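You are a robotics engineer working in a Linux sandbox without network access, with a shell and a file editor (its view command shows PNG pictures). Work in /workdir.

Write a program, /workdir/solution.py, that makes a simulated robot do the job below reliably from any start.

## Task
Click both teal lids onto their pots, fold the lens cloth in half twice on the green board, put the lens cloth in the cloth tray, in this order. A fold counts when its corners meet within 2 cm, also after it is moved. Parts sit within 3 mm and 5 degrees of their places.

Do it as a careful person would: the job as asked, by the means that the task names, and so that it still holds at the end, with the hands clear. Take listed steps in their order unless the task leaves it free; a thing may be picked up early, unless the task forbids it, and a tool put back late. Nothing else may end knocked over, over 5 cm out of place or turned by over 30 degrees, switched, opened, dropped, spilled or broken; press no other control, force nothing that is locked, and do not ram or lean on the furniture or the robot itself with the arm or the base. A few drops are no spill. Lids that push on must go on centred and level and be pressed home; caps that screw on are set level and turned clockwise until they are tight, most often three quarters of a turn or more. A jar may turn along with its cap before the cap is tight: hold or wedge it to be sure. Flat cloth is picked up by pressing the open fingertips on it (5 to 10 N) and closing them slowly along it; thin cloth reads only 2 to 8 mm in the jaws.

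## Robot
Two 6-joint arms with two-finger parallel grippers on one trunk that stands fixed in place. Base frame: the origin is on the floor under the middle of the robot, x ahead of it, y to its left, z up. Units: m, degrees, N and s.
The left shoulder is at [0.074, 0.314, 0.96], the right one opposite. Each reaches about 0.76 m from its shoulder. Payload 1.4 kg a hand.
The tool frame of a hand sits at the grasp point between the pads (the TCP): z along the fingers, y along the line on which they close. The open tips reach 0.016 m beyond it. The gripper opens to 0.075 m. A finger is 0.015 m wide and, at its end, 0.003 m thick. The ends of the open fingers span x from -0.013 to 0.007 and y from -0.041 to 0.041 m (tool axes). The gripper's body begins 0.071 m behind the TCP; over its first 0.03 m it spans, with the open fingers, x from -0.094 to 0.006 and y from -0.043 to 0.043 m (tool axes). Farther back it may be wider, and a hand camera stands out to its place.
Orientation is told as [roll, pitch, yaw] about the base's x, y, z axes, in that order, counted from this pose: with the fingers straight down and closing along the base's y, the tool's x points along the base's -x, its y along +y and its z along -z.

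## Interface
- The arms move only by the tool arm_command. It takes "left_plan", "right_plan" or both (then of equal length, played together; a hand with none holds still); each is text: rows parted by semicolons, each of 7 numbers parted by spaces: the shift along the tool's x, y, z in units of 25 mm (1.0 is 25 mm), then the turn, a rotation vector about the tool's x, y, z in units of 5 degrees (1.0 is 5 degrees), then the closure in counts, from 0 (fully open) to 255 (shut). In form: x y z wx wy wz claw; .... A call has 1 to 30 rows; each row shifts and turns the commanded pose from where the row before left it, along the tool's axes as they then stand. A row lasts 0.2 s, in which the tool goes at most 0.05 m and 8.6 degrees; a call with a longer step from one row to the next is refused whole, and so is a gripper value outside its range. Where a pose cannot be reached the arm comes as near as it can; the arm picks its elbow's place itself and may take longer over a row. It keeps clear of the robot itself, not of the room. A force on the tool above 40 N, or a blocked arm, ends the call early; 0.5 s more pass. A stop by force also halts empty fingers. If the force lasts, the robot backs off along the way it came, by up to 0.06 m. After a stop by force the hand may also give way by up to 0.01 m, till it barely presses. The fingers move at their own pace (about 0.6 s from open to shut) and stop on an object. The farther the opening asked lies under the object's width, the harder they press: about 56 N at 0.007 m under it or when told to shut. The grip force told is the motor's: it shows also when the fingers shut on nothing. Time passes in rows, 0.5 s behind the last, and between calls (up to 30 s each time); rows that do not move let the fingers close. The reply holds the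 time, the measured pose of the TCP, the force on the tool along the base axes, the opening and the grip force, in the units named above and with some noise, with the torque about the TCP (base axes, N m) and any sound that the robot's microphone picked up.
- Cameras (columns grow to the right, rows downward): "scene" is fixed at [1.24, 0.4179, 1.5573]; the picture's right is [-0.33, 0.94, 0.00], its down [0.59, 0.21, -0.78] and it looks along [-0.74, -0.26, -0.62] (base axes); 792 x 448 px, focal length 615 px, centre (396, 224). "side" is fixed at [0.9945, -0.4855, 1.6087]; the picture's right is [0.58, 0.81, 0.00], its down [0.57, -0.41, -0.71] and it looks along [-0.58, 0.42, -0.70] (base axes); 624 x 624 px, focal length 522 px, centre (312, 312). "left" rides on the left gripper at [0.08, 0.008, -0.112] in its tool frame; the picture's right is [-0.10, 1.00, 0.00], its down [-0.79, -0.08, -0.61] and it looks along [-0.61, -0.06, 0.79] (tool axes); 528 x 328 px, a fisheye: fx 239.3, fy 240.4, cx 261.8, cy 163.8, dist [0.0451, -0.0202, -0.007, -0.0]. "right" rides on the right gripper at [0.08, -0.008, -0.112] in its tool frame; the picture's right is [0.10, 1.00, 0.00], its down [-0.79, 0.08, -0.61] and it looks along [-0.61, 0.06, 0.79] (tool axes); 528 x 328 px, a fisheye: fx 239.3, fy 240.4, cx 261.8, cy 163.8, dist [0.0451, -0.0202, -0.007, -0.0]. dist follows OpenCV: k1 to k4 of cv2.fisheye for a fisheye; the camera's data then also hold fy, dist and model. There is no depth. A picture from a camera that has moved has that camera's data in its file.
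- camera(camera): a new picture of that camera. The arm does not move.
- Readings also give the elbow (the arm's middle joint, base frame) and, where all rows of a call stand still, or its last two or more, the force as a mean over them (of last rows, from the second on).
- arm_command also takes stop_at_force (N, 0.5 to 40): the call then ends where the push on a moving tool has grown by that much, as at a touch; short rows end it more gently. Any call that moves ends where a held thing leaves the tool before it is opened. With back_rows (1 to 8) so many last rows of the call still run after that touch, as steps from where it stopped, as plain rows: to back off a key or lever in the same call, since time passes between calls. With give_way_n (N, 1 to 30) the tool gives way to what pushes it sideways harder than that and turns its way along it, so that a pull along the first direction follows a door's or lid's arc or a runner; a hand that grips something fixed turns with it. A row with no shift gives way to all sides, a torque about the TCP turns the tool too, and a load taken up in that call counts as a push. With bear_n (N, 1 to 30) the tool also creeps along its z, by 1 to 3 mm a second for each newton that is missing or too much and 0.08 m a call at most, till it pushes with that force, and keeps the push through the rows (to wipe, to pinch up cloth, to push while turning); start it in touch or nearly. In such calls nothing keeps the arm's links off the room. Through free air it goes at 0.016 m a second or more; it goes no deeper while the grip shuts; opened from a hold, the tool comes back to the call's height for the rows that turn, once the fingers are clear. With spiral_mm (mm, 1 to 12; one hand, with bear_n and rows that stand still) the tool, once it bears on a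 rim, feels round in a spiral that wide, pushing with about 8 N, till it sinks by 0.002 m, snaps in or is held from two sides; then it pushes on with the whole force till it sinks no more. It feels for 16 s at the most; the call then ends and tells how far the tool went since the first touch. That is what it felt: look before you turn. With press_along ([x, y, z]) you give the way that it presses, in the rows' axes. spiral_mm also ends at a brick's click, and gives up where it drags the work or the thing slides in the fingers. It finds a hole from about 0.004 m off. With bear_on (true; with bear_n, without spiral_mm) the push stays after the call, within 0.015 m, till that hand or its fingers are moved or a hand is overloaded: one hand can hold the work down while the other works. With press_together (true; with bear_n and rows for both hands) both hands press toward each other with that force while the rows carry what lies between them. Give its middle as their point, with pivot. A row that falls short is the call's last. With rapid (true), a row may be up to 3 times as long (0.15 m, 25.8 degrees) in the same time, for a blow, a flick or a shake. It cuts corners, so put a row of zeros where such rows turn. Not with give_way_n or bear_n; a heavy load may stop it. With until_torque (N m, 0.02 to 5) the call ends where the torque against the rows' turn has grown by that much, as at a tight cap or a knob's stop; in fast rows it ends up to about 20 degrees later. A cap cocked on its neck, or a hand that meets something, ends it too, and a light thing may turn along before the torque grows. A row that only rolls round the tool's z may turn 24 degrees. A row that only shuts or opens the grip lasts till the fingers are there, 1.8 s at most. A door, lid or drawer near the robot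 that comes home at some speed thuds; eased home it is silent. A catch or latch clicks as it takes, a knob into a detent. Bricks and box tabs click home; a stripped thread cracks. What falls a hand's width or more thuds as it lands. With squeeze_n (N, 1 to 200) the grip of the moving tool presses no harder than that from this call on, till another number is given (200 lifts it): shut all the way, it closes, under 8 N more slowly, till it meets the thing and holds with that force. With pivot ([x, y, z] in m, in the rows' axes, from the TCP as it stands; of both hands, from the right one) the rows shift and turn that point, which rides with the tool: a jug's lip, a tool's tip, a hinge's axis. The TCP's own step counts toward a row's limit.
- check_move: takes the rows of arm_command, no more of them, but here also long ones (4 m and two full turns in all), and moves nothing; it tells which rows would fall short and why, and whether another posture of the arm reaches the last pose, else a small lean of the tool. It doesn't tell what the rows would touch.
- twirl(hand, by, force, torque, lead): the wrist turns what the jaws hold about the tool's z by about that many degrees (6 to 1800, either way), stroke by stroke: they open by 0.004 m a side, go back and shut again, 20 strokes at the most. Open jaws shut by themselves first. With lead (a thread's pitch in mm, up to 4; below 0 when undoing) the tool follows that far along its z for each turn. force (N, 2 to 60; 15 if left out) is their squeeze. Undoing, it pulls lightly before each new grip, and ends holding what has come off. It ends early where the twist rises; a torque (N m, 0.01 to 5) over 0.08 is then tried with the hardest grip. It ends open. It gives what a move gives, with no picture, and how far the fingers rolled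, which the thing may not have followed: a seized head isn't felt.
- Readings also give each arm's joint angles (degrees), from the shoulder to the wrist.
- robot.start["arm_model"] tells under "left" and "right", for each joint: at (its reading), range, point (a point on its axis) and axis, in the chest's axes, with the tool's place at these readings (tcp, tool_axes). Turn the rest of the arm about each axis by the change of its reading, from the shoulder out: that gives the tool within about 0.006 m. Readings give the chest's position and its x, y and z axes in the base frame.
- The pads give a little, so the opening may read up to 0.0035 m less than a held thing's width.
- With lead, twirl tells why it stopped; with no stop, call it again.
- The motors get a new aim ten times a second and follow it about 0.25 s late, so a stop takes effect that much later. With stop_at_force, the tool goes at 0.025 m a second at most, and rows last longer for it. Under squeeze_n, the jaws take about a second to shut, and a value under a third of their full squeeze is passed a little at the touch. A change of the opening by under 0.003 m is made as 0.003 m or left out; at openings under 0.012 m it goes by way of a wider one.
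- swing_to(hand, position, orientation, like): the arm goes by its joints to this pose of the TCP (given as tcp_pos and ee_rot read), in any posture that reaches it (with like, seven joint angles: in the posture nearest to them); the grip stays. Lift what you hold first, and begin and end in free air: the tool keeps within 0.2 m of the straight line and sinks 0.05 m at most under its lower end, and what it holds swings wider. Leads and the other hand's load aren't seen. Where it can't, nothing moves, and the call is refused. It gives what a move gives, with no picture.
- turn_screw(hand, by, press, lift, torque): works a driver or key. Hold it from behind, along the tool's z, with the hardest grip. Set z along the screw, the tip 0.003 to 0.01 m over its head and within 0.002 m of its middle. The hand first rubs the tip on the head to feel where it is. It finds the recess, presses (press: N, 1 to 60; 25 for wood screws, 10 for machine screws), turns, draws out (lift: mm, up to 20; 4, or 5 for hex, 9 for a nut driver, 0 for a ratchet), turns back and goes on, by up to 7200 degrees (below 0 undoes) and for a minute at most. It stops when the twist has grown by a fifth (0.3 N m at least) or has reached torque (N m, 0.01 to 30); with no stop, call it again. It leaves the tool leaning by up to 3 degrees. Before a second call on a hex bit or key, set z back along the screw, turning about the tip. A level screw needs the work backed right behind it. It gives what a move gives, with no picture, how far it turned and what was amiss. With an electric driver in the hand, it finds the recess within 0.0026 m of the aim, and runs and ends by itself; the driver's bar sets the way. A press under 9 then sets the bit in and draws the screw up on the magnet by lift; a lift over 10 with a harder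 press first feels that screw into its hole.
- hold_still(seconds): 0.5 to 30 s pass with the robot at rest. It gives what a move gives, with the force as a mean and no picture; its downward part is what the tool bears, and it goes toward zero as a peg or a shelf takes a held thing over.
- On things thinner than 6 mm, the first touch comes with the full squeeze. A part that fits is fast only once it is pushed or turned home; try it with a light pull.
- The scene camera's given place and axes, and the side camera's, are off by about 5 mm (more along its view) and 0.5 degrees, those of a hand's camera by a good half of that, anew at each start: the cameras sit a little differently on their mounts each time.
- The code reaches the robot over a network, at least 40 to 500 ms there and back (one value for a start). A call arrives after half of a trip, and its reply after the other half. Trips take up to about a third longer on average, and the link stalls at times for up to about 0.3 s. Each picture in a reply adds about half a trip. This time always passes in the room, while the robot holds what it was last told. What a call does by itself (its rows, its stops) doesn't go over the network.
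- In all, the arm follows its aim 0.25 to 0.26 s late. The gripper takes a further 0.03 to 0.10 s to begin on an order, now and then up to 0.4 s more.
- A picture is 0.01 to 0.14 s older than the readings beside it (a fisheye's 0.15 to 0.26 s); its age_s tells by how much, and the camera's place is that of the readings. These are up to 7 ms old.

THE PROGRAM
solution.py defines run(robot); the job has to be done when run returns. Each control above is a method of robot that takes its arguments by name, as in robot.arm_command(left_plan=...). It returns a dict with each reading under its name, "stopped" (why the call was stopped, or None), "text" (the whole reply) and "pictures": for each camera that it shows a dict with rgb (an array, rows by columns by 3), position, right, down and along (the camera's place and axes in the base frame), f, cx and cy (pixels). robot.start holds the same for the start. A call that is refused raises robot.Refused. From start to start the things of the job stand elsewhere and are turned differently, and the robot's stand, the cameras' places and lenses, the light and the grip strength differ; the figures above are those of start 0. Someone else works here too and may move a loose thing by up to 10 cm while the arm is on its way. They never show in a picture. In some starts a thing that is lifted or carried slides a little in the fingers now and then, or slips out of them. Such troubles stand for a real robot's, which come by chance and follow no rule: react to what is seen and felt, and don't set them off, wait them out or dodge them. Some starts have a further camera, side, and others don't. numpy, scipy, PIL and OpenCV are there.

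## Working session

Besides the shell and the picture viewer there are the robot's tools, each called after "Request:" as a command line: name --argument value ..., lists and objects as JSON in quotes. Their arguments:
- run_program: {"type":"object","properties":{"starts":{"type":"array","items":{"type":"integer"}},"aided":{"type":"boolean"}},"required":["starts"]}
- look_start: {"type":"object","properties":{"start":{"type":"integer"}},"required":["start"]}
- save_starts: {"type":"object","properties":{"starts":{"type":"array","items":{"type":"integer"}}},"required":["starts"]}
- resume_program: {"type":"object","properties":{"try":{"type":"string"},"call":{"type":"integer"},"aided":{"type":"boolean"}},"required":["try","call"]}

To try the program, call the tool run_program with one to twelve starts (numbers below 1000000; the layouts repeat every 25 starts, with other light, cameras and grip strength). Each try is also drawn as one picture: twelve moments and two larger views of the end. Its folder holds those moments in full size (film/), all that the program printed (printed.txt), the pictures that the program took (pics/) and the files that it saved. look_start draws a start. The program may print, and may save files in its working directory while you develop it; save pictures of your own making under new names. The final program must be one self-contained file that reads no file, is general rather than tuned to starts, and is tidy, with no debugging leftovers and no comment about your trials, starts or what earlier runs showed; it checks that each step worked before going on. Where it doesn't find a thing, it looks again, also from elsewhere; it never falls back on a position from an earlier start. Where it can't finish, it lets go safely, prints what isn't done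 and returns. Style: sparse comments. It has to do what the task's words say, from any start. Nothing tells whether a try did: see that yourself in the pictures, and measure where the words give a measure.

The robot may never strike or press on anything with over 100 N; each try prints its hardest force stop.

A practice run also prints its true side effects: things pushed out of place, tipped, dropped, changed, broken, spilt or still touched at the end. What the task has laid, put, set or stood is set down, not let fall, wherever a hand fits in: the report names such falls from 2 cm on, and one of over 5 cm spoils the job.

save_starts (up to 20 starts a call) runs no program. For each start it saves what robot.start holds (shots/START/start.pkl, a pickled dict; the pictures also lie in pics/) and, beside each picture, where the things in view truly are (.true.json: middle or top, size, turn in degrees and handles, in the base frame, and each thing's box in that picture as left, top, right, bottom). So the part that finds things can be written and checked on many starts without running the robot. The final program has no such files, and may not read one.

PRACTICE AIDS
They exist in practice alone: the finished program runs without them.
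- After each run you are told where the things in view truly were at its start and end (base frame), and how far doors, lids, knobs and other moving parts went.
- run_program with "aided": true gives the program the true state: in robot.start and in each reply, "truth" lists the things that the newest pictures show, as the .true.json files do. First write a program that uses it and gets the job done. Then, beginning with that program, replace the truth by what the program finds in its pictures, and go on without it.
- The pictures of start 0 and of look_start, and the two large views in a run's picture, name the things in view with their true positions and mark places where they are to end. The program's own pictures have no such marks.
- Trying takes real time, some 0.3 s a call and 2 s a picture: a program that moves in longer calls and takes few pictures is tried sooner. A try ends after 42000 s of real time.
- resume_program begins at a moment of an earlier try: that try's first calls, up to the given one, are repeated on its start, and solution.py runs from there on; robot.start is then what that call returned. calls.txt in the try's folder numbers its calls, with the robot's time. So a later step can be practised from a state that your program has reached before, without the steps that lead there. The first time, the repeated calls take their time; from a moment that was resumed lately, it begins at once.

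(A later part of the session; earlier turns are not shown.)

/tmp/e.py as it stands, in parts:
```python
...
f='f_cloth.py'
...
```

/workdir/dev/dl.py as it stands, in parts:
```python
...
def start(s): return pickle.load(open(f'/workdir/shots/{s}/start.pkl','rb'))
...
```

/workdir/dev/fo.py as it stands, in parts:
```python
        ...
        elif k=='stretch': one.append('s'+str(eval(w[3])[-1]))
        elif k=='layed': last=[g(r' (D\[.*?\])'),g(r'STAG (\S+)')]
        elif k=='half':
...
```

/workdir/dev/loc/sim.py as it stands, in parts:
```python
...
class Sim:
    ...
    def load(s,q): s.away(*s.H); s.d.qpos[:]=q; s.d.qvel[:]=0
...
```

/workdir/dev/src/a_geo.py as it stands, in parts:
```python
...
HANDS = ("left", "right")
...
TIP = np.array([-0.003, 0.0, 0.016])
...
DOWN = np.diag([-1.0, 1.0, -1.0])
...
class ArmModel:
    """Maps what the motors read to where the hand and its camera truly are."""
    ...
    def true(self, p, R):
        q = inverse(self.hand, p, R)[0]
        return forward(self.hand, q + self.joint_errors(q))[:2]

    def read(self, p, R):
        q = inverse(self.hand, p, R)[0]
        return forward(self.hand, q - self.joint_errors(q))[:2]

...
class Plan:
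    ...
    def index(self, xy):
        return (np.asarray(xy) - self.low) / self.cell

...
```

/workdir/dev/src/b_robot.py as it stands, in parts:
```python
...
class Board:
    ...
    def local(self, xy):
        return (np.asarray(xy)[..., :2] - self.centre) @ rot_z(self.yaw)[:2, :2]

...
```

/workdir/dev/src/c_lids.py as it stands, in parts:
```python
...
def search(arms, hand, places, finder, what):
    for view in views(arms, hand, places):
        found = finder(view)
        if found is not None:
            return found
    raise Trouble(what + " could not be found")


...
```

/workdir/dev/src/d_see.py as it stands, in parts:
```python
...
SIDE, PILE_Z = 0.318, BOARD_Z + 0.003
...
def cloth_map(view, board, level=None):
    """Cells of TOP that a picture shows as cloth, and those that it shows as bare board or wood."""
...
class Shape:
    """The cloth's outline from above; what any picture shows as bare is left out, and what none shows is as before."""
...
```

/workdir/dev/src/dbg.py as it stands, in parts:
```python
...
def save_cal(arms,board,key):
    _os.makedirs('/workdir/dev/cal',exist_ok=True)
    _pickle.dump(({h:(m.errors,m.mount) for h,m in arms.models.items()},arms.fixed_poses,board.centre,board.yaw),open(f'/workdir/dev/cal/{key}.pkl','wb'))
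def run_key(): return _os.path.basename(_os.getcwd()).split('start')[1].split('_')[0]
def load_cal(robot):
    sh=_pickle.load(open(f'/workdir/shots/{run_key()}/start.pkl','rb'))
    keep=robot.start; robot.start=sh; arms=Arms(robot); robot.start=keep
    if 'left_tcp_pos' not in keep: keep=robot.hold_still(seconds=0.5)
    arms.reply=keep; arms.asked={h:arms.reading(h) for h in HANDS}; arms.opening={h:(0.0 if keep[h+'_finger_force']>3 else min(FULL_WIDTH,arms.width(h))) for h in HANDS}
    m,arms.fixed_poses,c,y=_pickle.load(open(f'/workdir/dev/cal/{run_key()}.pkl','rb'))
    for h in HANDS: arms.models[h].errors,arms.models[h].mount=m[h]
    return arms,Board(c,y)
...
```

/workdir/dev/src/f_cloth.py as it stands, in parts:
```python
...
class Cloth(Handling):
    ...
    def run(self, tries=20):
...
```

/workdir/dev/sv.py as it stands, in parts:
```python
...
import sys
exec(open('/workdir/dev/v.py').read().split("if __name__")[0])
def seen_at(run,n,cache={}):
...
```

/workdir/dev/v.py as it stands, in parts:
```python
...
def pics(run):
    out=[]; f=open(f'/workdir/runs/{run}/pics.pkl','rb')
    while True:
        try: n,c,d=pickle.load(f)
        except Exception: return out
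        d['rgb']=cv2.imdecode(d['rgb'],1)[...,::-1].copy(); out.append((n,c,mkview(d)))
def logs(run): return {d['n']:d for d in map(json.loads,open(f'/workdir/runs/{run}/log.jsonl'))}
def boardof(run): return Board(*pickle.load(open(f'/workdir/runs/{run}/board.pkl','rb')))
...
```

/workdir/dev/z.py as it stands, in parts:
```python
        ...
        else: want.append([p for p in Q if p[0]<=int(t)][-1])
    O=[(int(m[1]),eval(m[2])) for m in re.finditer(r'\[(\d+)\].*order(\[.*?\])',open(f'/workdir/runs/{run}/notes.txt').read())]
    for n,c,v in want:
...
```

Request:
run_program --starts '[40,41,42,43,44,45,46,49,50,52,53,58]' --aided true

```text
start 40: the program ran to its end; ended at 679 s after 412 calls; force stops 0; side effects: none; picture: runs/181_start40/film.png
truly, at the start (base frame, m): lens pad holder middle [0.625, 0.175, 0.774], turned -124.0 degrees; teal lid middle [0.493, 0.21, 0.756], turned -78.0 degrees; teal lid middle [0.496, 0.124, 0.756], turned -116.0 degrees; lens cloth middle [0.484, -0.417, 0.768], its own corners [[0.585, -0.372, 0.754], [0.545, -0.48, 0.751], [0.49, -0.46, 0.78], [0.359, -0.347, 0.751]], 31% lying open; green board top [0.561, -0.125, 0.762], turned -90.0 degrees; cloth tray top [0.52, 0.414, 0.754], turned -92.0 degrees; cloth tray middle [0.52, 0.414, 0.76], turned -92.0 degrees; green board middle [0.561, -0.125, 0.756], turned -90.0 degrees
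truly, at the end (base frame, m): lens pad holder middle [0.623, 0.176, 0.774], turned -124.0 degrees; teal lid middle [0.601, 0.143, 0.797], turned -90.0 degrees; teal lid middle [0.645, 0.209, 0.797], turned -104.0 degrees; lens cloth middle [0.524, 0.434, 0.757], its own corners [[0.595, 0.354, 0.759], [0.598, 0.361, 0.758], [0.591, 0.354, 0.755], [0.591, 0.354, 0.756]], 26% lying open; green board top [0.561, -0.126, 0.762], turned -90.0 degrees; cloth tray top [0.52, 0.414, 0.754], turned -92.0 degrees; cloth tray middle [0.52, 0.414, 0.76], turned -92.0 degrees; antistatic bag middle [0.43, -0.71, 0.761], turned -100.0 degrees
truly, parts that move: chip programmer write button slides from 0 (shut) to 2 (open) mm: -0 at the start, -0 to -0 on the way, -0 at the end

start 41: the program ran to its end; ended at 1053 s after 576 calls; force stops 0; side effects: none; picture: runs/181_start41/film.png
truly, at the start (base frame, m): lens pad holder middle [0.506, 0.173, 0.774], turned 57.0 degrees; teal lid middle [0.371, 0.213, 0.756], turned -93.0 degrees; teal lid middle [0.397, 0.137, 0.756], turned -98.0 degrees; lens cloth middle [0.422, -0.41, 0.771], its own corners [[0.513, -0.365, 0.751], [0.475, -0.455, 0.752], [0.446, -0.436, 0.781], [0.31, -0.322, 0.751]], 28% lying open; green board top [0.469, -0.115, 0.762], turned -89.0 degrees; cloth tray top [0.413, 0.415, 0.754], turned -79.0 degrees; cloth tray middle [0.413, 0.415, 0.76], turned -79.0 degrees; green board middle [0.469, -0.115, 0.756], turned -89.0 degrees; memory chip middle [0.604, 0.544, 0.757], turned -90.0 degrees; microchip middle [0.604, 0.596, 0.757], turned -90.0 degrees; chip tray middle [0.62, 0.57, 0.753], turned -90.0 degrees; memory chip middle [0.636, 0.57, 0.757], turned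 -90.0 degrees
truly, at the end (base frame, m): lens pad holder middle [0.503, 0.175, 0.774], turned 57.0 degrees; teal lid middle [0.482, 0.141, 0.797], turned -88.0 degrees; teal lid middle [0.525, 0.208, 0.797], turned -24.0 degrees; lens cloth middle [0.401, -0.103, 0.767], its own corners [[0.563, -0.245, 0.763], [0.34, -0.247, 0.772], [0.272, 0.032, 0.786], [0.525, 0.018, 0.768]], 68% lying open; green board top [0.469, -0.114, 0.762], turned -89.0 degrees; cloth tray top [0.413, 0.415, 0.754], turned -79.0 degrees; cloth tray middle [0.413, 0.415, 0.76], turned -79.0 degrees; antistatic bag middle [0.33, -0.71, 0.761], turned -100.0 degrees; relay middle [0.599, -0.446, 0.765], turned -82.0 degrees; terminal block middle [0.607, -0.488, 0.76], turned -82.0 degrees; green board middle [0.469, -0.114, 0.756], turned -89.0 degrees; antistatic bag middle [0.5, -0.685, 0.77], turned -78.0 degrees; capacitor middle [0.614, -0.529, 0.77], turned -82.0 degrees; memory chip middle [0.604, 0.544, 0.757], turned -90.0 degrees; relay middle [0.635, -0.441, 0.765], turned -82.0 degrees; open parts tray middle [0.625, -0.485, 0.767], turned -82.0 degrees
Beginning the cloth anew: the first fold is off the middle.
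Beginning the cloth anew: no corner came out.
Beginning the cloth anew: the cloth did not spread flat.
Beginning the cloth anew: the cloth did not spread flat.

start 42: the program ran to its end; ended at 1033 s after 451 calls; force stops 0; side effects: none; picture: runs/181_start42/film.png
truly, at the start (base frame, m): lens pad holder middle [0.617, 0.142, 0.774], turned 6.0 degrees; teal lid middle [0.499, 0.18, 0.756], turned -89.0 degrees; teal lid middle [0.469, 0.089, 0.756], turned -84.0 degrees; lens cloth middle [0.556, -0.477, 0.769], its own corners [[0.655, -0.427, 0.755], [0.643, -0.528, 0.751], [0.567, -0.592, 0.78], [0.479, -0.406, 0.751]], 30% lying open; green board top [0.567, -0.198, 0.762], turned -96.0 degrees; cloth tray top [0.539, 0.358, 0.754], turned -86.0 degrees; cloth tray middle [0.539, 0.358, 0.76], turned -86.0 degrees; green board middle [0.567, -0.198, 0.756], turned -96.0 degrees
truly, at the end (base frame, m): lens pad holder middle [0.612, 0.144, 0.774], turned 7.0 degrees; teal lid middle [0.651, 0.148, 0.797], turned -90.0 degrees; teal lid middle [0.572, 0.139, 0.797], turned -74.0 degrees; lens cloth middle [0.522, -0.336, 0.773], its own corners [[0.505, -0.252, 0.768], [0.52, -0.339, 0.776], [0.459, -0.312, 0.763], [0.593, -0.209, 0.763]], 34% lying open; green board top [0.567, -0.198, 0.762], turned -96.0 degrees; cloth tray top [0.539, 0.358, 0.754], turned -86.0 degrees; cloth tray middle [0.539, 0.358, 0.76], turned -86.0 degrees; green board middle [0.567, -0.198, 0.756], turned -96.0 degrees
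Beginning the cloth anew: no corner came out.
Beginning the cloth anew: no corner came out.
Beginning the cloth anew: no corner came out.
Beginning the cloth anew: no corner came out.
Beginning the cloth anew: no corner came out.
Beginning the cloth anew: no corner came out.

start 43: the program ran to its end; ended at 690 s after 367 calls; force stops 0; side effects: none; picture: runs/181_start43/film.png
truly, at the start (base frame, m): lens pad holder middle [0.531, 0.255, 0.774], turned -88.0 degrees; teal lid middle [0.419, 0.338, 0.756], turned -89.0 degrees; teal lid middle [0.438, 0.245, 0.756], turned -96.0 degrees; lens cloth middle [0.494, -0.306, 0.77], its own corners [[0.599, -0.253, 0.761], [0.561, -0.355, 0.753], [0.506, -0.339, 0.78], [0.42, -0.227, 0.751]], 26% lying open; green board top [0.501, -0.021, 0.762], turned -93.0 degrees; cloth tray top [0.491, 0.513, 0.754], turned -87.0 degrees; green board middle [0.501, -0.021, 0.756], turned -93.0 degrees; cloth tray middle [0.491, 0.513, 0.76], turned -87.0 degrees
truly, at the end (base frame, m): lens pad holder middle [0.529, 0.255, 0.774], turned -88.0 degrees; teal lid middle [0.528, 0.295, 0.797], turned -97.0 degrees; teal lid middle [0.531, 0.215, 0.797], turned -98.0 degrees; lens cloth middle [0.489, 0.537, 0.757], its own corners [[0.563, 0.459, 0.757], [0.564, 0.464, 0.758], [0.563, 0.462, 0.755], [0.564, 0.461, 0.756]], 27% lying open; green board top [0.501, -0.021, 0.762], turned -93.0 degrees; cloth tray top [0.491, 0.515, 0.754], turned -87.0 degrees; antistatic bag middle [0.38, -0.61, 0.761], turned -100.0 degrees; cloth tray middle [0.491, 0.515, 0.76], turned -87.0 degrees; antistatic bag middle [0.55, -0.585, 0.77], turned -78.0 degrees; grey instrument box middle [0.215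, -0.775, 0.845], turned -86.0 degrees; relay middle [0.649, -0.346, 0.765], turned -82.0 degrees; terminal block middle [0.657, -0.388, 0.76], turned -82.0 degrees; stubby power driver middle [0.493, -0.725, 0.772], turned -28.0 degrees; capacitor middle [0.664, -0.429, 0.77], turned -82.0 degrees

start 44: the program ran to its end; ended at 668 s after 373 calls; force stops 0; side effects: none; picture: runs/181_start44/film.png
truly, at the start (base frame, m): lens pad holder middle [0.496, 0.174, 0.774], turned -95.0 degrees; teal lid middle [0.415, 0.212, 0.756], turned -89.0 degrees; teal lid middle [0.392, 0.139, 0.756], turned -104.0 degrees; lens cloth middle [0.41, -0.452, 0.769], its own corners [[0.499, -0.392, 0.759], [0.487, -0.495, 0.751], [0.446, -0.485, 0.782], [0.296, -0.39, 0.751]], 29% lying open; green board top [0.461, -0.132, 0.762], turned -94.0 degrees; cloth tray top [0.413, 0.402, 0.754], turned -80.0 degrees; cloth tray middle [0.413, 0.402, 0.76], turned -80.0 degrees; green board middle [0.461, -0.132, 0.756], turned -94.0 degrees; memory chip middle [0.604, 0.544, 0.757], turned -90.0 degrees; microchip middle [0.604, 0.596, 0.757], turned -90.0 degrees; chip tray middle [0.62, 0.57, 0.753], turned -90.0 degrees; memory chip middle [0.636, 0.57, 0.757], turned -90.0 degrees
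truly, at the end (base frame, m): lens pad holder middle [0.496, 0.175, 0.774], turned -96.0 degrees; teal lid middle [0.5, 0.215, 0.797], turned -87.0 degrees; teal lid middle [0.492, 0.135, 0.797], turned -70.0 degrees; lens cloth middle [0.409, 0.407, 0.757], its own corners [[0.487, 0.335, 0.759], [0.489, 0.339, 0.759], [0.484, 0.336, 0.755], [0.486, 0.337, 0.755]], 26% lying open; green board top [0.461, -0.132, 0.762], turned -94.0 degrees; cloth tray top [0.413, 0.402, 0.754], turned -80.0 degrees; cloth tray middle [0.413, 0.402, 0.76], turned -80.0 degrees; antistatic bag middle [0.33, -0.71, 0.761], turned -100.0 degrees; relay middle [0.599, -0.446, 0.765], turned -82.0 degrees; green board middle [0.461, -0.132, 0.756], turned -94.0 degrees; terminal block middle [0.607, -0.488, 0.76], turned -82.0 degrees; memory chip middle [0.604, 0.544, 0.757], turned -90.0 degrees; antistatic bag middle [0.5, -0.685, 0.77], turned -78.0 degrees; capacitor middle [0.614, -0.529, 0.77], turned -82.0 degrees; relay middle [0.635, -0.441, 0.765], turned -82.0 degrees; open parts tray middle [0.625, -0.485, 0.767], turned -82.0 degrees

start 45: the program ran to its end; ended at 1068 s after 696 calls; force stops 0; side effects: none; picture: runs/181_start45/film.png
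truly, at the start (base frame, m): lens pad holder middle [0.555, 0.238, 0.774], turned -90.0 degrees; teal lid middle [0.425, 0.248, 0.756], turned -89.0 degrees; teal lid middle [0.451, 0.178, 0.756], turned -94.0 degrees; lens cloth middle [0.459, -0.35, 0.768], its own corners [[0.558, -0.321, 0.76], [0.531, -0.405, 0.751], [0.473, -0.389, 0.785], [0.388, -0.283, 0.751]], 27% lying open; green board top [0.52, -0.065, 0.762], turned -95.0 degrees; cloth tray top [0.465, 0.473, 0.754], turned -84.0 degrees; cloth tray middle [0.465, 0.473, 0.76], turned -84.0 degrees; green board middle [0.52, -0.065, 0.756], turned -95.0 degrees
truly, at the end (base frame, m): lens pad holder middle [0.553, 0.239, 0.774], turned -90.0 degrees; teal lid middle [0.553, 0.279, 0.797], turned -83.0 degrees; teal lid middle [0.553, 0.199, 0.797], turned -73.0 degrees; lens cloth middle [0.422, -0.02, 0.764], its own corners [[0.481, -0.184, 0.765], [0.473, -0.184, 0.779], [0.506, 0.129, 0.774], [0.51, 0.131, 0.768]], 51% lying open; green board top [0.52, -0.065, 0.762], turned -95.0 degrees; cloth tray top [0.465, 0.473, 0.754], turned -84.0 degrees; cloth tray middle [0.465, 0.473, 0.76], turned -84.0 degrees; antistatic bag middle [0.38, -0.66, 0.761], turned -100.0 degrees; antistatic bag middle [0.55, -0.635, 0.77], turned -78.0 degrees; relay middle [0.649, -0.396, 0.765], turned -82.0 degrees
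Beginning the cloth anew: the first fold is off the middle.
Beginning the cloth anew: the corners came apart.
Beginning the cloth anew: the first fold is off the middle.

start 46: the program ran to its end; ended at 1156 s after 714 calls; force stops 0; side effects: none; picture: runs/181_start46/film.png
truly, at the start (base frame, m): lens pad holder middle [0.592, 0.105, 0.774], turned -84.0 degrees; teal lid middle [0.48, 0.151, 0.756], turned -83.0 degrees; teal lid middle [0.494, 0.071, 0.756], turned -98.0 degrees; lens cloth middle [0.509, -0.508, 0.771], its own corners [[0.616, -0.493, 0.759], [0.571, -0.564, 0.751], [0.506, -0.561, 0.781], [0.426, -0.425, 0.751]], 29% lying open; green board top [0.546, -0.179, 0.762], turned -93.0 degrees; cloth tray top [0.546, 0.337, 0.754], turned -92.0 degrees; green board middle [0.546, -0.179, 0.756], turned -93.0 degrees; cloth tray middle [0.546, 0.337, 0.76], turned -92.0 degrees
truly, at the end (base frame, m): lens pad holder middle [0.591, 0.108, 0.774], turned -84.0 degrees; teal lid middle [0.595, 0.068, 0.797], turned -87.0 degrees; teal lid middle [0.587, 0.148, 0.797], turned -50.0 degrees; lens cloth middle [0.466, -0.137, 0.764], its own corners [[0.533, 0.012, 0.752], [0.526, 0.004, 0.768], [0.535, -0.298, 0.763], [0.53, -0.292, 0.773]], 51% lying open; green board top [0.546, -0.18, 0.762], turned -93.0 degrees; cloth tray top [0.546, 0.337, 0.754], turned -92.0 degrees; cloth tray middle [0.546, 0.337, 0.76], turned -92.0 degrees; green board middle [0.546, -0.18, 0.756], turned -93.0 degrees
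Beginning the cloth anew: stopped in row 7 (right hand): the held thing left the tool; the commanded pose is now the measured one.
Beginning the cloth anew: the corners do not meet.
Beginning the cloth anew: no further corner is in reach.
Beginning the cloth anew: the first fold is off the middle.

start 49: the program ran to its end; ended at 1062 s after 666 calls; force stops 0; side effects: none; picture: runs/181_start49/film.png
truly, at the start (base frame, m): lens pad holder middle [0.57, 0.094, 0.774], turned 37.0 degrees; teal lid middle [0.449, 0.153, 0.756], turned -80.0 degrees; teal lid middle [0.441, 0.064, 0.756], turned -69.0 degrees; lens cloth middle [0.465, -0.514, 0.769], its own corners [[0.581, -0.49, 0.755], [0.527, -0.573, 0.752], [0.473, -0.557, 0.779], [0.388, -0.416, 0.751]], 30% lying open; green board top [0.526, -0.183, 0.762], turned -90.0 degrees; cloth tray top [0.461, 0.348, 0.754], turned -83.0 degrees; cloth tray middle [0.461, 0.348, 0.76], turned -83.0 degrees; green board middle [0.526, -0.183, 0.756], turned -90.0 degrees; memory chip middle [0.654, 0.494, 0.757], turned -90.0 degrees; microchip middle [0.654, 0.546, 0.757], turned -90.0 degrees
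truly, at the end (base frame, m): lens pad holder middle [0.569, 0.095, 0.774], turned 37.0 degrees; teal lid middle [0.537, 0.07, 0.797], turned -85.0 degrees; teal lid middle [0.601, 0.119, 0.797], turned -57.0 degrees; lens cloth middle [0.37, -0.181, 0.765], its own corners [[0.335, -0.36, 0.764], [0.466, -0.105, 0.763], [0.457, -0.045, 0.763], [0.364, -0.333, 0.778]], 37% lying open; green board top [0.526, -0.183, 0.762], turned -90.0 degrees; cloth tray top [0.461, 0.348, 0.754], turned -83.0 degrees; cloth tray middle [0.461, 0.348, 0.76], turned -83.0 degrees; green board middle [0.526, -0.183, 0.756], turned -90.0 degrees
Beginning the cloth anew: no corner came out.
Beginning the cloth anew: the cloth did not spread flat.
Beginning the cloth anew: the folded cloth is not square.
Beginning the cloth anew: no further corner is in reach.

start 50: the program ran to its end; ended at 962 s after 549 calls; force stops 0; side effects: optics cloth on the floor; picture: runs/181_start50/film.png
truly, at the start (base frame, m): lens pad holder middle [0.554, 0.279, 0.774], turned -89.0 degrees; teal lid middle [0.434, 0.369, 0.756], turned -79.0 degrees; teal lid middle [0.454, 0.281, 0.756], turned -73.0 degrees; lens cloth middle [0.469, -0.308, 0.77], its own corners [[0.567, -0.278, 0.751], [0.519, -0.367, 0.751], [0.489, -0.356, 0.781], [0.36, -0.224, 0.751]], 30% lying open; green board top [0.494, -0.007, 0.762], turned -92.0 degrees; cloth tray top [0.45, 0.581, 0.754], turned -89.0 degrees; green board middle [0.494, -0.007, 0.756], turned -92.0 degrees; cloth tray middle [0.45, 0.581, 0.76], turned -89.0 degrees
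truly, at the end (base frame, m): lens pad holder middle [0.552, 0.278, 0.774], turned -89.0 degrees; teal lid middle [0.552, 0.318, 0.797], turned -88.0 degrees; teal lid middle [0.553, 0.238, 0.797], turned -78.0 degrees; lens cloth middle [0.348, 0.056, 0.009], its own corners [[0.494, 0.143, 0.023], [0.383, 0.016, 0.023], [0.284, -0.132, 0.001], [0.391, 0.065, 0.01]], 28% lying open; green board top [0.494, -0.007, 0.762], turned -92.0 degrees; cloth tray top [0.45, 0.581, 0.754], turned -89.0 degrees; antistatic bag middle [0.38, -0.56, 0.761], turned -100.0 degrees; cloth tray middle [0.45, 0.581, 0.76], turned -89.0 degrees; grey instrument box middle [0.215, -0.725, 0.845], turned -86.0 degrees; antistatic bag middle [0.55, -0.535, 0.77], turned -78.0 degrees; stubby power driver middle [0.493, -0.675, 0.772], turned -28.0 degrees; relay middle [0.649, -0.296, 0.765], turned -82.0 degrees; capacitor middle [0.664, -0.379, 0.77], turned -82.0 degrees; terminal block middle [0.657, -0.338, 0.76], turned -82.0 degrees
Beginning the cloth anew: the first fold is off the middle.
Beginning the cloth anew: the corners do not meet.
Beginning the cloth anew: no further corner is in reach.

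start 52: the program ran to its end; ended at 1132 s after 763 calls; force stops 0; side effects: none; picture: runs/181_start52/film.png
truly, at the start (base frame, m): lens pad holder middle [0.572, 0.31, 0.774], turned 7.0 degrees; teal lid middle [0.448, 0.355, 0.756], turned -97.0 degrees; teal lid middle [0.429, 0.282, 0.756], turned -96.0 degrees; lens cloth middle [0.476, -0.309, 0.769], its own corners [[0.568, -0.243, 0.757], [0.55, -0.348, 0.751], [0.53, -0.355, 0.769], [0.346, -0.274, 0.753]], 29% lying open; green board top [0.541, 0.052, 0.762], turned -89.0 degrees; cloth tray top [0.47, 0.565, 0.754], turned -73.0 degrees; cloth tray middle [0.47, 0.565, 0.76], turned -73.0 degrees; green board middle [0.541, 0.052, 0.756], turned -89.0 degrees
truly, at the end (base frame, m): lens pad holder middle [0.572, 0.31, 0.774], turned 7.0 degrees; teal lid middle [0.612, 0.315, 0.797], turned -119.0 degrees; teal lid middle [0.532, 0.305, 0.797], turned -78.0 degrees; lens cloth middle [0.432, 0.157, 0.765], its own corners [[0.51, 0.086, 0.763], [0.503, 0.093, 0.779], [0.507, 0.082, 0.77], [0.51, 0.09, 0.77]], 26% lying open; green board top [0.54, 0.05, 0.762], turned -88.0 degrees; cloth tray top [0.47, 0.565, 0.754], turned -73.0 degrees; antistatic bag middle [0.38, -0.56, 0.761], turned -100.0 degrees; cloth tray middle [0.47, 0.565, 0.76], turned -73.0 degrees; grey instrument box middle [0.215, -0.725, 0.845], turned -86.0 degrees; antistatic bag middle [0.55, -0.535, 0.77], turned -78.0 degrees; stubby power driver middle [0.493, -0.675, 0.772], turned -28.0 degrees; capacitor middle [0.664, -0.379, 0.77], turned -82.0 degrees; relay middle [0.649, -0.296, 0.765], turned -82.0 degrees; terminal block middle [0.657, -0.338, 0.76], turned -82.0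 degrees
Beginning the cloth anew: the first fold is off the middle.
Beginning the cloth anew: the first fold is off the middle.
Beginning the cloth anew: the cloth did not spread flat.
Beginning the cloth anew: the corners do not meet.

start 53: the program ran to its end; ended at 955 s after 612 calls; force stops 0; side effects: none; picture: runs/181_start53/film.png
truly, at the start (base frame, m): lens pad holder middle [0.497, 0.203, 0.774], turned -100.0 degrees; teal lid middle [0.386, 0.254, 0.756], turned -82.0 degrees; teal lid middle [0.368, 0.176, 0.756], turned -77.0 degrees; lens cloth middle [0.407, -0.404, 0.773], its own corners [[0.504, -0.349, 0.755], [0.487, -0.452, 0.751], [0.443, -0.432, 0.76], [0.308, -0.344, 0.751]], 25% lying open; green board top [0.461, -0.084, 0.762], turned -91.0 degrees; cloth tray top [0.391, 0.478, 0.754], turned -93.0 degrees; cloth tray middle [0.391, 0.478, 0.76], turned -93.0 degrees; green board middle [0.461, -0.084, 0.756], turned -91.0 degrees; memory chip middle [0.604, 0.594, 0.757], turned -90.0 degrees; microchip middle [0.604, 0.646, 0.757], turned -90.0 degrees; relay middle [0.599, -0.396, 0.765], turned -82.0 degrees
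truly, at the end (base frame, m): lens pad holder middle [0.496, 0.204, 0.774], turned -99.0 degrees; teal lid middle [0.49, 0.165, 0.797], turned -92.0 degrees; teal lid middle [0.503, 0.244, 0.797], turned -59.0 degrees; lens cloth middle [0.418, 0.494, 0.757], its own corners [[0.489, 0.417, 0.756], [0.488, 0.419, 0.755], [0.488, 0.42, 0.755], [0.494, 0.424, 0.765]], 25% lying open; green board top [0.461, -0.084, 0.762], turned -91.0 degrees; cloth tray top [0.391, 0.478, 0.754], turned -93.0 degrees; cloth tray middle [0.391, 0.478, 0.76], turned -93.0 degrees; antistatic bag middle [0.33, -0.66, 0.761], turned -100.0 degrees; relay middle [0.599, -0.396, 0.765], turned -82.0 degrees; antistatic bag middle [0.5, -0.635, 0.77], turned -78.0 degrees; terminal block middle [0.607, -0.438, 0.76], turned -82.0 degrees; capacitor middle [0.614, -0.479, 0.77], turned -82.0 degrees; open parts tray middle [0.625, -0.435, 0.767], turned -82.0 degrees; relay middle [0.635, -0.391, 0.765], turned -82.0 degrees; green board middle [0.461, -0.084, 0.756], turned -91.0 degrees; terminal block middle [0.639, -0.433, 0.76], turned -82.0 degrees
Beginning the cloth anew: the folded cloth is not square.

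start 58: the program ran to its end; ended at 964 s after 570 calls; force stops 0; side effects: none; picture: runs/181_start58/film.png
truly, at the start (base frame, m): lens pad holder middle [0.548, 0.194, 0.774], turned -89.0 degrees; teal lid middle [0.439, 0.269, 0.756], turned -108.0 degrees; teal lid middle [0.451, 0.156, 0.756], turned -110.0 degrees; lens cloth middle [0.478, -0.4, 0.774], its own corners [[0.576, -0.399, 0.757], [0.509, -0.465, 0.751], [0.507, -0.44, 0.76], [0.416, -0.283, 0.751]], 27% lying open; green board top [0.514, -0.088, 0.762], turned -92.0 degrees; cloth tray top [0.477, 0.444, 0.754], turned -87.0 degrees; green board middle [0.514, -0.088, 0.756], turned -92.0 degrees; cloth tray middle [0.477, 0.444, 0.76], turned -87.0 degrees
truly, at the end (base frame, m): lens pad holder middle [0.548, 0.194, 0.774], turned -90.0 degrees; teal lid middle [0.548, 0.234, 0.797], turned -111.0 degrees; teal lid middle [0.548, 0.154, 0.797], turned -107.0 degrees; lens cloth middle [0.431, -0.275, 0.77], its own corners [[0.393, -0.195, 0.764], [0.445, -0.328, 0.761], [0.494, -0.177, 0.763], [0.445, -0.14, 0.764]], 27% lying open; green board top [0.514, -0.088, 0.762], turned -92.0 degrees; cloth tray top [0.477, 0.444, 0.754], turned -87.0 degrees; cloth tray middle [0.477, 0.444, 0.76], turned -87.0 degrees; antistatic bag middle [0.38, -0.66, 0.761], turned -100.0 degrees; antistatic bag middle [0.55, -0.635, 0.77], turned -78.0 degrees; relay middle [0.649, -0.396, 0.765], turned -82.0 degrees
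Beginning the cloth anew: the first fold is off the middle.
Beginning the cloth anew: the first fold is off the middle.
Beginning the cloth anew: the cloth did not spread flat.
Beginning the cloth anew: no further corner is in reach.
Beginning the cloth anew: no corner came out.
```

```bash
cd /workdir/dev; python3 st.py - 181
```

```text
  40 lids@234 pTp s384 F^p s271 Fpp s275 l l H5[278] H4[295] Q13[341] Q11[372] TT10[405]| t t674
  41 lids@252 ppTmp s392 F^p s262 Fpp s250 l l X[310]the first fold is off | mpTTT X[375]no corner came out| pTp s278 F^p s295 F X[468]did not spread flat| mpTp s362 F^p s264 F X[570]did not spread flat| t t1041
  42 lids@224 pTTT X[177]no corner came out| pTTT X[231]no corner came out| pTTT X[284]no corner came out| pTTT X[338]no corner came out| pTTT X[392]no corner came out| pTTT X[445]no corner came out| t t1021
  43 lids@164 pTpp s387 F^mp s252 Fpp s286 l l H5[239] H6[256] Q6[301] Q6[332] TT5[360]| t t684
  44 lids@155 ppTp s385 F^mp s263 Fpp s282 l l H1[240] H2[257] Q11[304] Q11[335] TT7[366]| t t663
  45 lids@143 pTp s362 F^p s280 Fpp s294 l l X[228]the first fold is off | pTp s394 F^pp s240 Fpmp s272 l l H15[373] H11[390] Q15[437] Q16[468] TT22[496]| X[527]the corners came apart| ppTTp s390 F^mp s281 Fpp s288 l l X[692]the first fold is off | t t1064
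  46 lids@178 mpTTp s387 F^p s243 Fpp X[259]stopped in row 7 (righ| pTTp s311 F^p s387 F^p s243 Fpp s263 l l H25[429] H23[446] Q31[487] Q23[511] X[512]the corners do not mee| pTp s293 F X[572]no further corner is i| pTp s323 F^mp s224 Fpp s264 l l X[710]the first fold is off | t t1152
  49 lids@150 mmpTTT X[182]no corner came out| ppTpp s333 F^mp s266 F X[308]did not spread flat| ppTp s388 F^p s271 Fpp s280 l l H19[450] H13[467] Q21[512] Q19[543] TT32[573]| X[574]the folded cloth is no| ppTp s311 F X[660]no further corner is i| t t1052
  50 lids@141 mpTTTp s339 F^mp s287 Fpp s340 l l l X[263]the first fold is off | pTp s391 F^mp s262 Fpp s282 l l H8[398] H7[415] Q46[459] Q32[483] X[484]the corners do not mee| pTp s296 F X[543]no further corner is i| t t952
  52 lids@139 ppTp s345 F^p s292 Fmpmp s344 l l l X[261]the first fold is off | pTpp s377 F^mmp s257 Fpmp s278 l l X[430]the first fold is off | pTp s374 F^p s226 F X[517]did not spread flat| pTTmp s387 F^mp s255 Fpp s282 l l H10[678] H9[695] Q20[734] Q19[758] X[759]the corners do not mee| t t1128
  53 lids@152 pTmp s392 F^p s264 Fpp s259 l l H3[254] H3[271] Q13[316] Q13[347] X[348]the folded cloth is no| pTp s388 F^mp s275 Fpp s286 l l H6[481] H7[498] Q14[546] Q13[577] TT13[605]| t t950
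  58 lids@138 pTp s392 F^mp s262 Fpmp s264 l l X[233]the first fold is off | pTp s388 F^p s253 Fpp s268 l l X[359]the first fold is off | pTp s321 F^p s281 F X[449]did not spread flat| pTp s370 F X[511]no further corner is i| pTTT X[564]no corner came out| t t954
```

```bash
cd /workdir/dev; python3 fo.py 1 181 | cut -c1-150; tail -n 9 ../runs/181_start50/notes.txt | cut -c1-190; grep -E "trail|STOP" ../runs/181_start42/notes.txt | head -9 | cut -c1-170; python3 v.py raw 4 396 181_50:515-545
```

```text
40:251 [158,-155] l17.5 r0 s275 D[145,143] [[0,3,-1],[3,3,-2]] [278] box[164,320] rag3 [[1,3,-1],[3,4,-1]] [295] box[164,320] rag3 [[0,3,-1],[2,4,-1]]
41:285 [157,-155] l0 r0 s250 D[148,127] [[-2,-6,1],[-13,-66,-11]]
43:212 [160,-160] l0 r0 s286 D[142,146] [[3,2,-1],[1,4,-1]] [239] box[158,317] rag3 [[5,-3,0],[0,-2,-2]] [256] box[158,317] rag3 [[6,-3,1],[0,-1,-1]]
44:213 [160,-159] l0 r0 s282 D[145,141] [[1,-1,-1],[1,3,0]] [240] box[159,319] rag2 [[1,0,-1],[1,1,-1]] [257] box[158,319] rag2 [[2,-1,-1],[1,1,-1]]
45:205 [162,-160] l0 r0 s294 D[123,147] [[2,2,-2],[1,0,-4]]
45:337 [161,-158] l0 r0m r0 s272 D[148,142] [[3,-6,2],[-9,-12,-12]] [373] box[157,317] rag2 [[2,-4,1],[-8,-9,-10]] [390] box[157,318] rag2 [[4,-5,0],[
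45:668 [156,-155] l0 r0 s288 D[136,146] [[3,2,-6],[8,2,-14]]
46:250 [157,-162] l35 r0
46:402 [143,-164] l30 r0 s263 D[140,146] [[5,12,-22],[1,1,0]] [429] box[161,316] rag2 [[7,9,-23],[2,-1,-1]] [446] box[160,317] rag2 [[7,9,-21],[3,-2,-
46:687 [154,-162] l37.5 r0 s264 D[134,142] [[-7,-8,12],[6,1,-11]]
49:420 [158,162] l22.5 r0 s280 D[143,140] [[-1,-3,-5],[6,-8,-16]] [450] box[158,321] rag3 [[0,-8,-2],[4,-12,-15]] [467] box[158,321] rag4 [[0,-9,-2],[
50:233 [157,-157] l0 r0 s340 D[0,144] [[-158,72,25],[-96,70,1]]
50:371 [160,-158] l0 r0 s282 D[142,147] [[-1,4,-7],[1,4,-1]] [398] box[160,322] rag2 [[-1,5,-7],[1,4,-1]] [415] box[160,322] rag2 [[1,6,-4],[1,4,-2]]
52:214 [162,-162] l0m r0 l0m l0 s344 D[0,137] [[-153,119,14],[12,101,0]]
52:394 [152,-159] l0 r0m r0 s278 D[157,145] [[-49,-2,1],[4,12,-11]]
52:648 [161,-155] l0 r0 s282 D[146,144] [[0,-5,-1],[4,-2,-11]] [678] box[155,323] rag3 [[2,-4,-1],[4,0,-10]] [695] box[156,323] rag3 [[1,-4,-1],[4,0,-
53:224 [152,-158] l0 r0 s259 D[144,143] [[-4,5,3],[2,5,0]] [254] box[160,310] rag5 [[-2,1,1],[3,0,-1]] [271] box[161,310] rag5 [[-3,0,0],[3,0,-1]]
53:455 [156,-160] l0 r0 s286 D[150,143] [[1,6,-5],[1,0,-1]] [481] box[154,321] rag2 [[2,4,-5],[2,-1,0]] [498] box[155,320] rag2 [[3,4,-5],[2,-1,-1]]
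58:201 [158,-161] l0 r0m r0 s264 D[130,141] [[-11,-10,-22],[-1,-2,0]]
58:333 [158,-161] l0 r0 s268 D[134,141] [[0,-9,-17],[6,-1,-1]]
[483] t845 quarter gapes GAP 32 rel[[6,-5,1],[-13,16,11],[2,-7,-6],[6,-4,-6]] open 0.26 top 28
[484] t845 SLIP the corners do not meet [[19, 41], [4, 64], [23, 43], [23, 44]] open 0.26 top 28
[496] t860 first tip[26, 40] a87 runs[160, 164] c2:4 [[19, 41], [4, 64], [23, 43], [23, 44]] open 0.26 top 28
[507] t875    pinch r yaw 94 tilt 30.0 off [2, 2, 7] [-2, 2, 7] w 0.0024
[515] t896 trail tip[-73, -19] a90 runs[72, 72] c3:109 dist308 [[-6, -109], [-51, -322], [-70, -343], [-59, -127]] open 0.39 top 40 r:w0.0024
[526] t913    pinch l yaw -22 tilt 12.5 off [1, -1, 6] [1, -1, 7] w 0.002
[530] t920    stretch [274, 284, 290, 296]
[542] t952 flat area 0.35 tip[-46, 114] a96 runs[140, 32] c3:6 tip[-189, -170] a40 runs[100, 42] c2:16 [[-99, 154], [-179, -130], [-173, -168], [-43, 109]] open 0.38 top 26 l:w0.0022
[543] t952 SLIP no further corner is in reach [[-99, 154], [-179, -130], [-173, -168], [-43, 109]] open 0.38 top 26 l:w0.0022
[157] t281 trail tip[-21, 122] a76 runs[118, 50] c1:6 dist369 [[-80, -64], [-21, 116], [23, -55], [-48, -257]] open 0.34 top 49 r:w0.0021
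[166] t311 trail tip[59, 111] a60 runs[174, 54] c1:8 dist370 [[-66, 7], [65, 117], [12, -79], [-61, -247]] open 0.37 top 38 r:w0.0021
[175] t340 trail tip[60, 108] a53 runs[84, 34] c1:2 dist371 [[-84, -43], [59, 110], [11, -109], [-64, -243]] open 0.43 top 38 r:w0.0019
[211] t412 trail tip[35, 60] a101 runs[34, 36] c1:8 dist316 [[-67, -39], [29, 55], [-31, -129], [-89, -278]] open 0.39 top 48 r:w0.0021
[220] t442 trail tip[25, 39] a84 runs[146, 36] c1:12 dist292 [[-4, -78], [36, 43], [-46, -142], [-104, -230]] open 0.34 top 49 r:w0.0021
[229] t471 trail tip[26, 14] a84 runs[136, 136] c1:36 dist268 [[4, -77], [25, -23], [-102, -131], [-88, -206]] open 0.33 top 41 r:w0.0021
[264] t546 trail tip[-35, 37] a63 runs[40, 44] c2:6 dist283 [[-41, -211], [-76, -138], [-31, 42], [-20, -59]] open 0.28 top 51 r:w0.003
[273] t576 trail tip[-22, 33] a66 runs[40, 58] c2:7 dist277 [[-45, -226], [-70, -102], [-16, 30], [-9, -55]] open 0.27 top 56 r:w0.0029
[282] t605 trail tip[-7, 8] a75 runs[38, 48] c2:5 dist255 [[-61, -216], [-54, -120], [-2, 8], [-42, -64]] open 0.28 top 44 r:w0.0027
```

View /workdir/dev/s1.png

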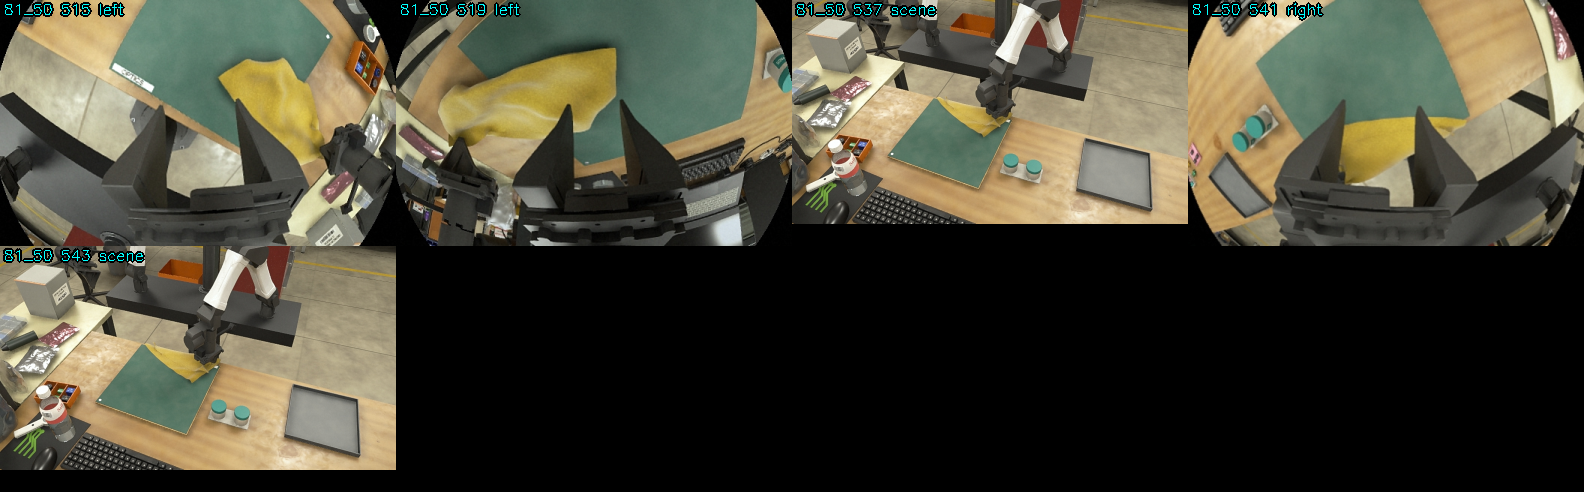

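```bash
cd /workdir/dev; cat > /tmp/t.py <<'E'
import sys,glob,re
exec(open('/workdir/dev/v.py').read().split("if __name__")[0])
from multiprocessing import Pool
def job(run):
    B=boardof(run); L=logs(run); P=pics(run); key=run.split('start')[1]; N=open(f'/workdir/runs/{run}/notes.txt').read().splitlines(); out=[]
    m=pickle.load(open(f'/workdir/dev/cal/{key}.pkl','rb'))[0]; st=pickle.load(open(f'/workdir/shots/{int(key)%25}/start.pkl','rb')); M={h:ArmModel(h,st) for h in HANDS}
    for h in HANDS: M[h].errors,M[h].mount=m[h]
    N=[l for l in N if 'hung' not in l]
    for l,nx in zip(N,N[1:]):
        if 'layed' in l and 'layed' not in nx:
            n=int(l[1:l.index(']')]); v=[p for p in P if p[0]<=n][-1][2]; S=Shape([cloth_map(v,B,PILE_Z)]); D=[]
            for h,s in zip(HANDS,(1,-1)):
                R=Rotation.from_euler('xyz',L[n][h+'_ee_rot'],degrees=True).as_matrix()@DOWN; p,R=M[h].true(np.array(L[n][h+'_tcp_pos']),R)
                x,y=(B.local(S.rim)-B.local(p+R@TIP)).T; e=x[(abs(y+s*.025)<.015)&(x>.08)]; D.append(round(1000*np.median(e)) if len(e) else 0)
            G=eval(re.search(r'STAG (\S+)',l)[1]); out.append((max(map(norm,np.array(G)[:,:2])),f"{run[1:].replace('start','')}:{n} {D}".replace(', ',',')+f' {[g[:2] for g in G]}'.replace(', ',',')))
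    return out
R=sorted(sum(Pool(4).map(job,[f.split('/')[-1] for k in(176,179,181) for f in glob.glob(f'/workdir/runs/{k}_start*')]),[]))
print(' '.join(s.split()[1] for g,s in R if g<11)); print('\n'.join(s for g,s in R if g>=11))
E
python3 /tmp/t.py; f(){ grep -E " flat " ../runs/$1_start$2/notes.txt | sed 's/\].*//;s/\[//' | awk -v m=$3 '$1<=m{x=$1}END{print "'$1_$2':"x}'; }; python3 sv.py 5 300 $(f 181 41 468) $(f 181 41 570) $(f 181 49 308) $(f 181 52 517) $(f 181 58 449) $(f 179 1 152) $(f 179 5 150) $(f 179 8 294) $(f 179 13 160) $(f 181 50 233) $(f 181 52 214) $(f 181 52 394) $(f 181 41 285) $(f 179 10 179) $(f 176 3 225)
```

```text
multiprocessing.pool.RemoteTraceback: 
"""
Traceback (most recent call last):
  File "/tmp/t.py", line 13, in job
    R=Rotation.from_euler('xyz',L[n][h+'_ee_rot'],degrees=True).as_matrix()@DOWN; p,R=M[h].true(np.array(L[n][h+'_tcp_pos']),R)
                                ~~~~^^^^^^^^^^^^^
KeyError: 'left_ee_rot'
"""

The above exception was the direct cause of the following exception:

Traceback (most recent call last):
  File "/tmp/t.py", line 17, in <module>
    R=sorted(sum(Pool(4).map(job,[f.split('/')[-1] for k in(176,179,181) for f in glob.glob(f'/workdir/runs/{k}_start*')]),[]))
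                 ~~~~~~~~~~~^^^^^^^^^^^^^^^^^^^^^^^^^^^^^^^^^^^^^^^^^^^^^^^^^^^^^^^^^^^^^^^^^^^^^^^^^^^^^^^^^^^^^^^^^^^^^^
KeyError: 'left_ee_rot'
```

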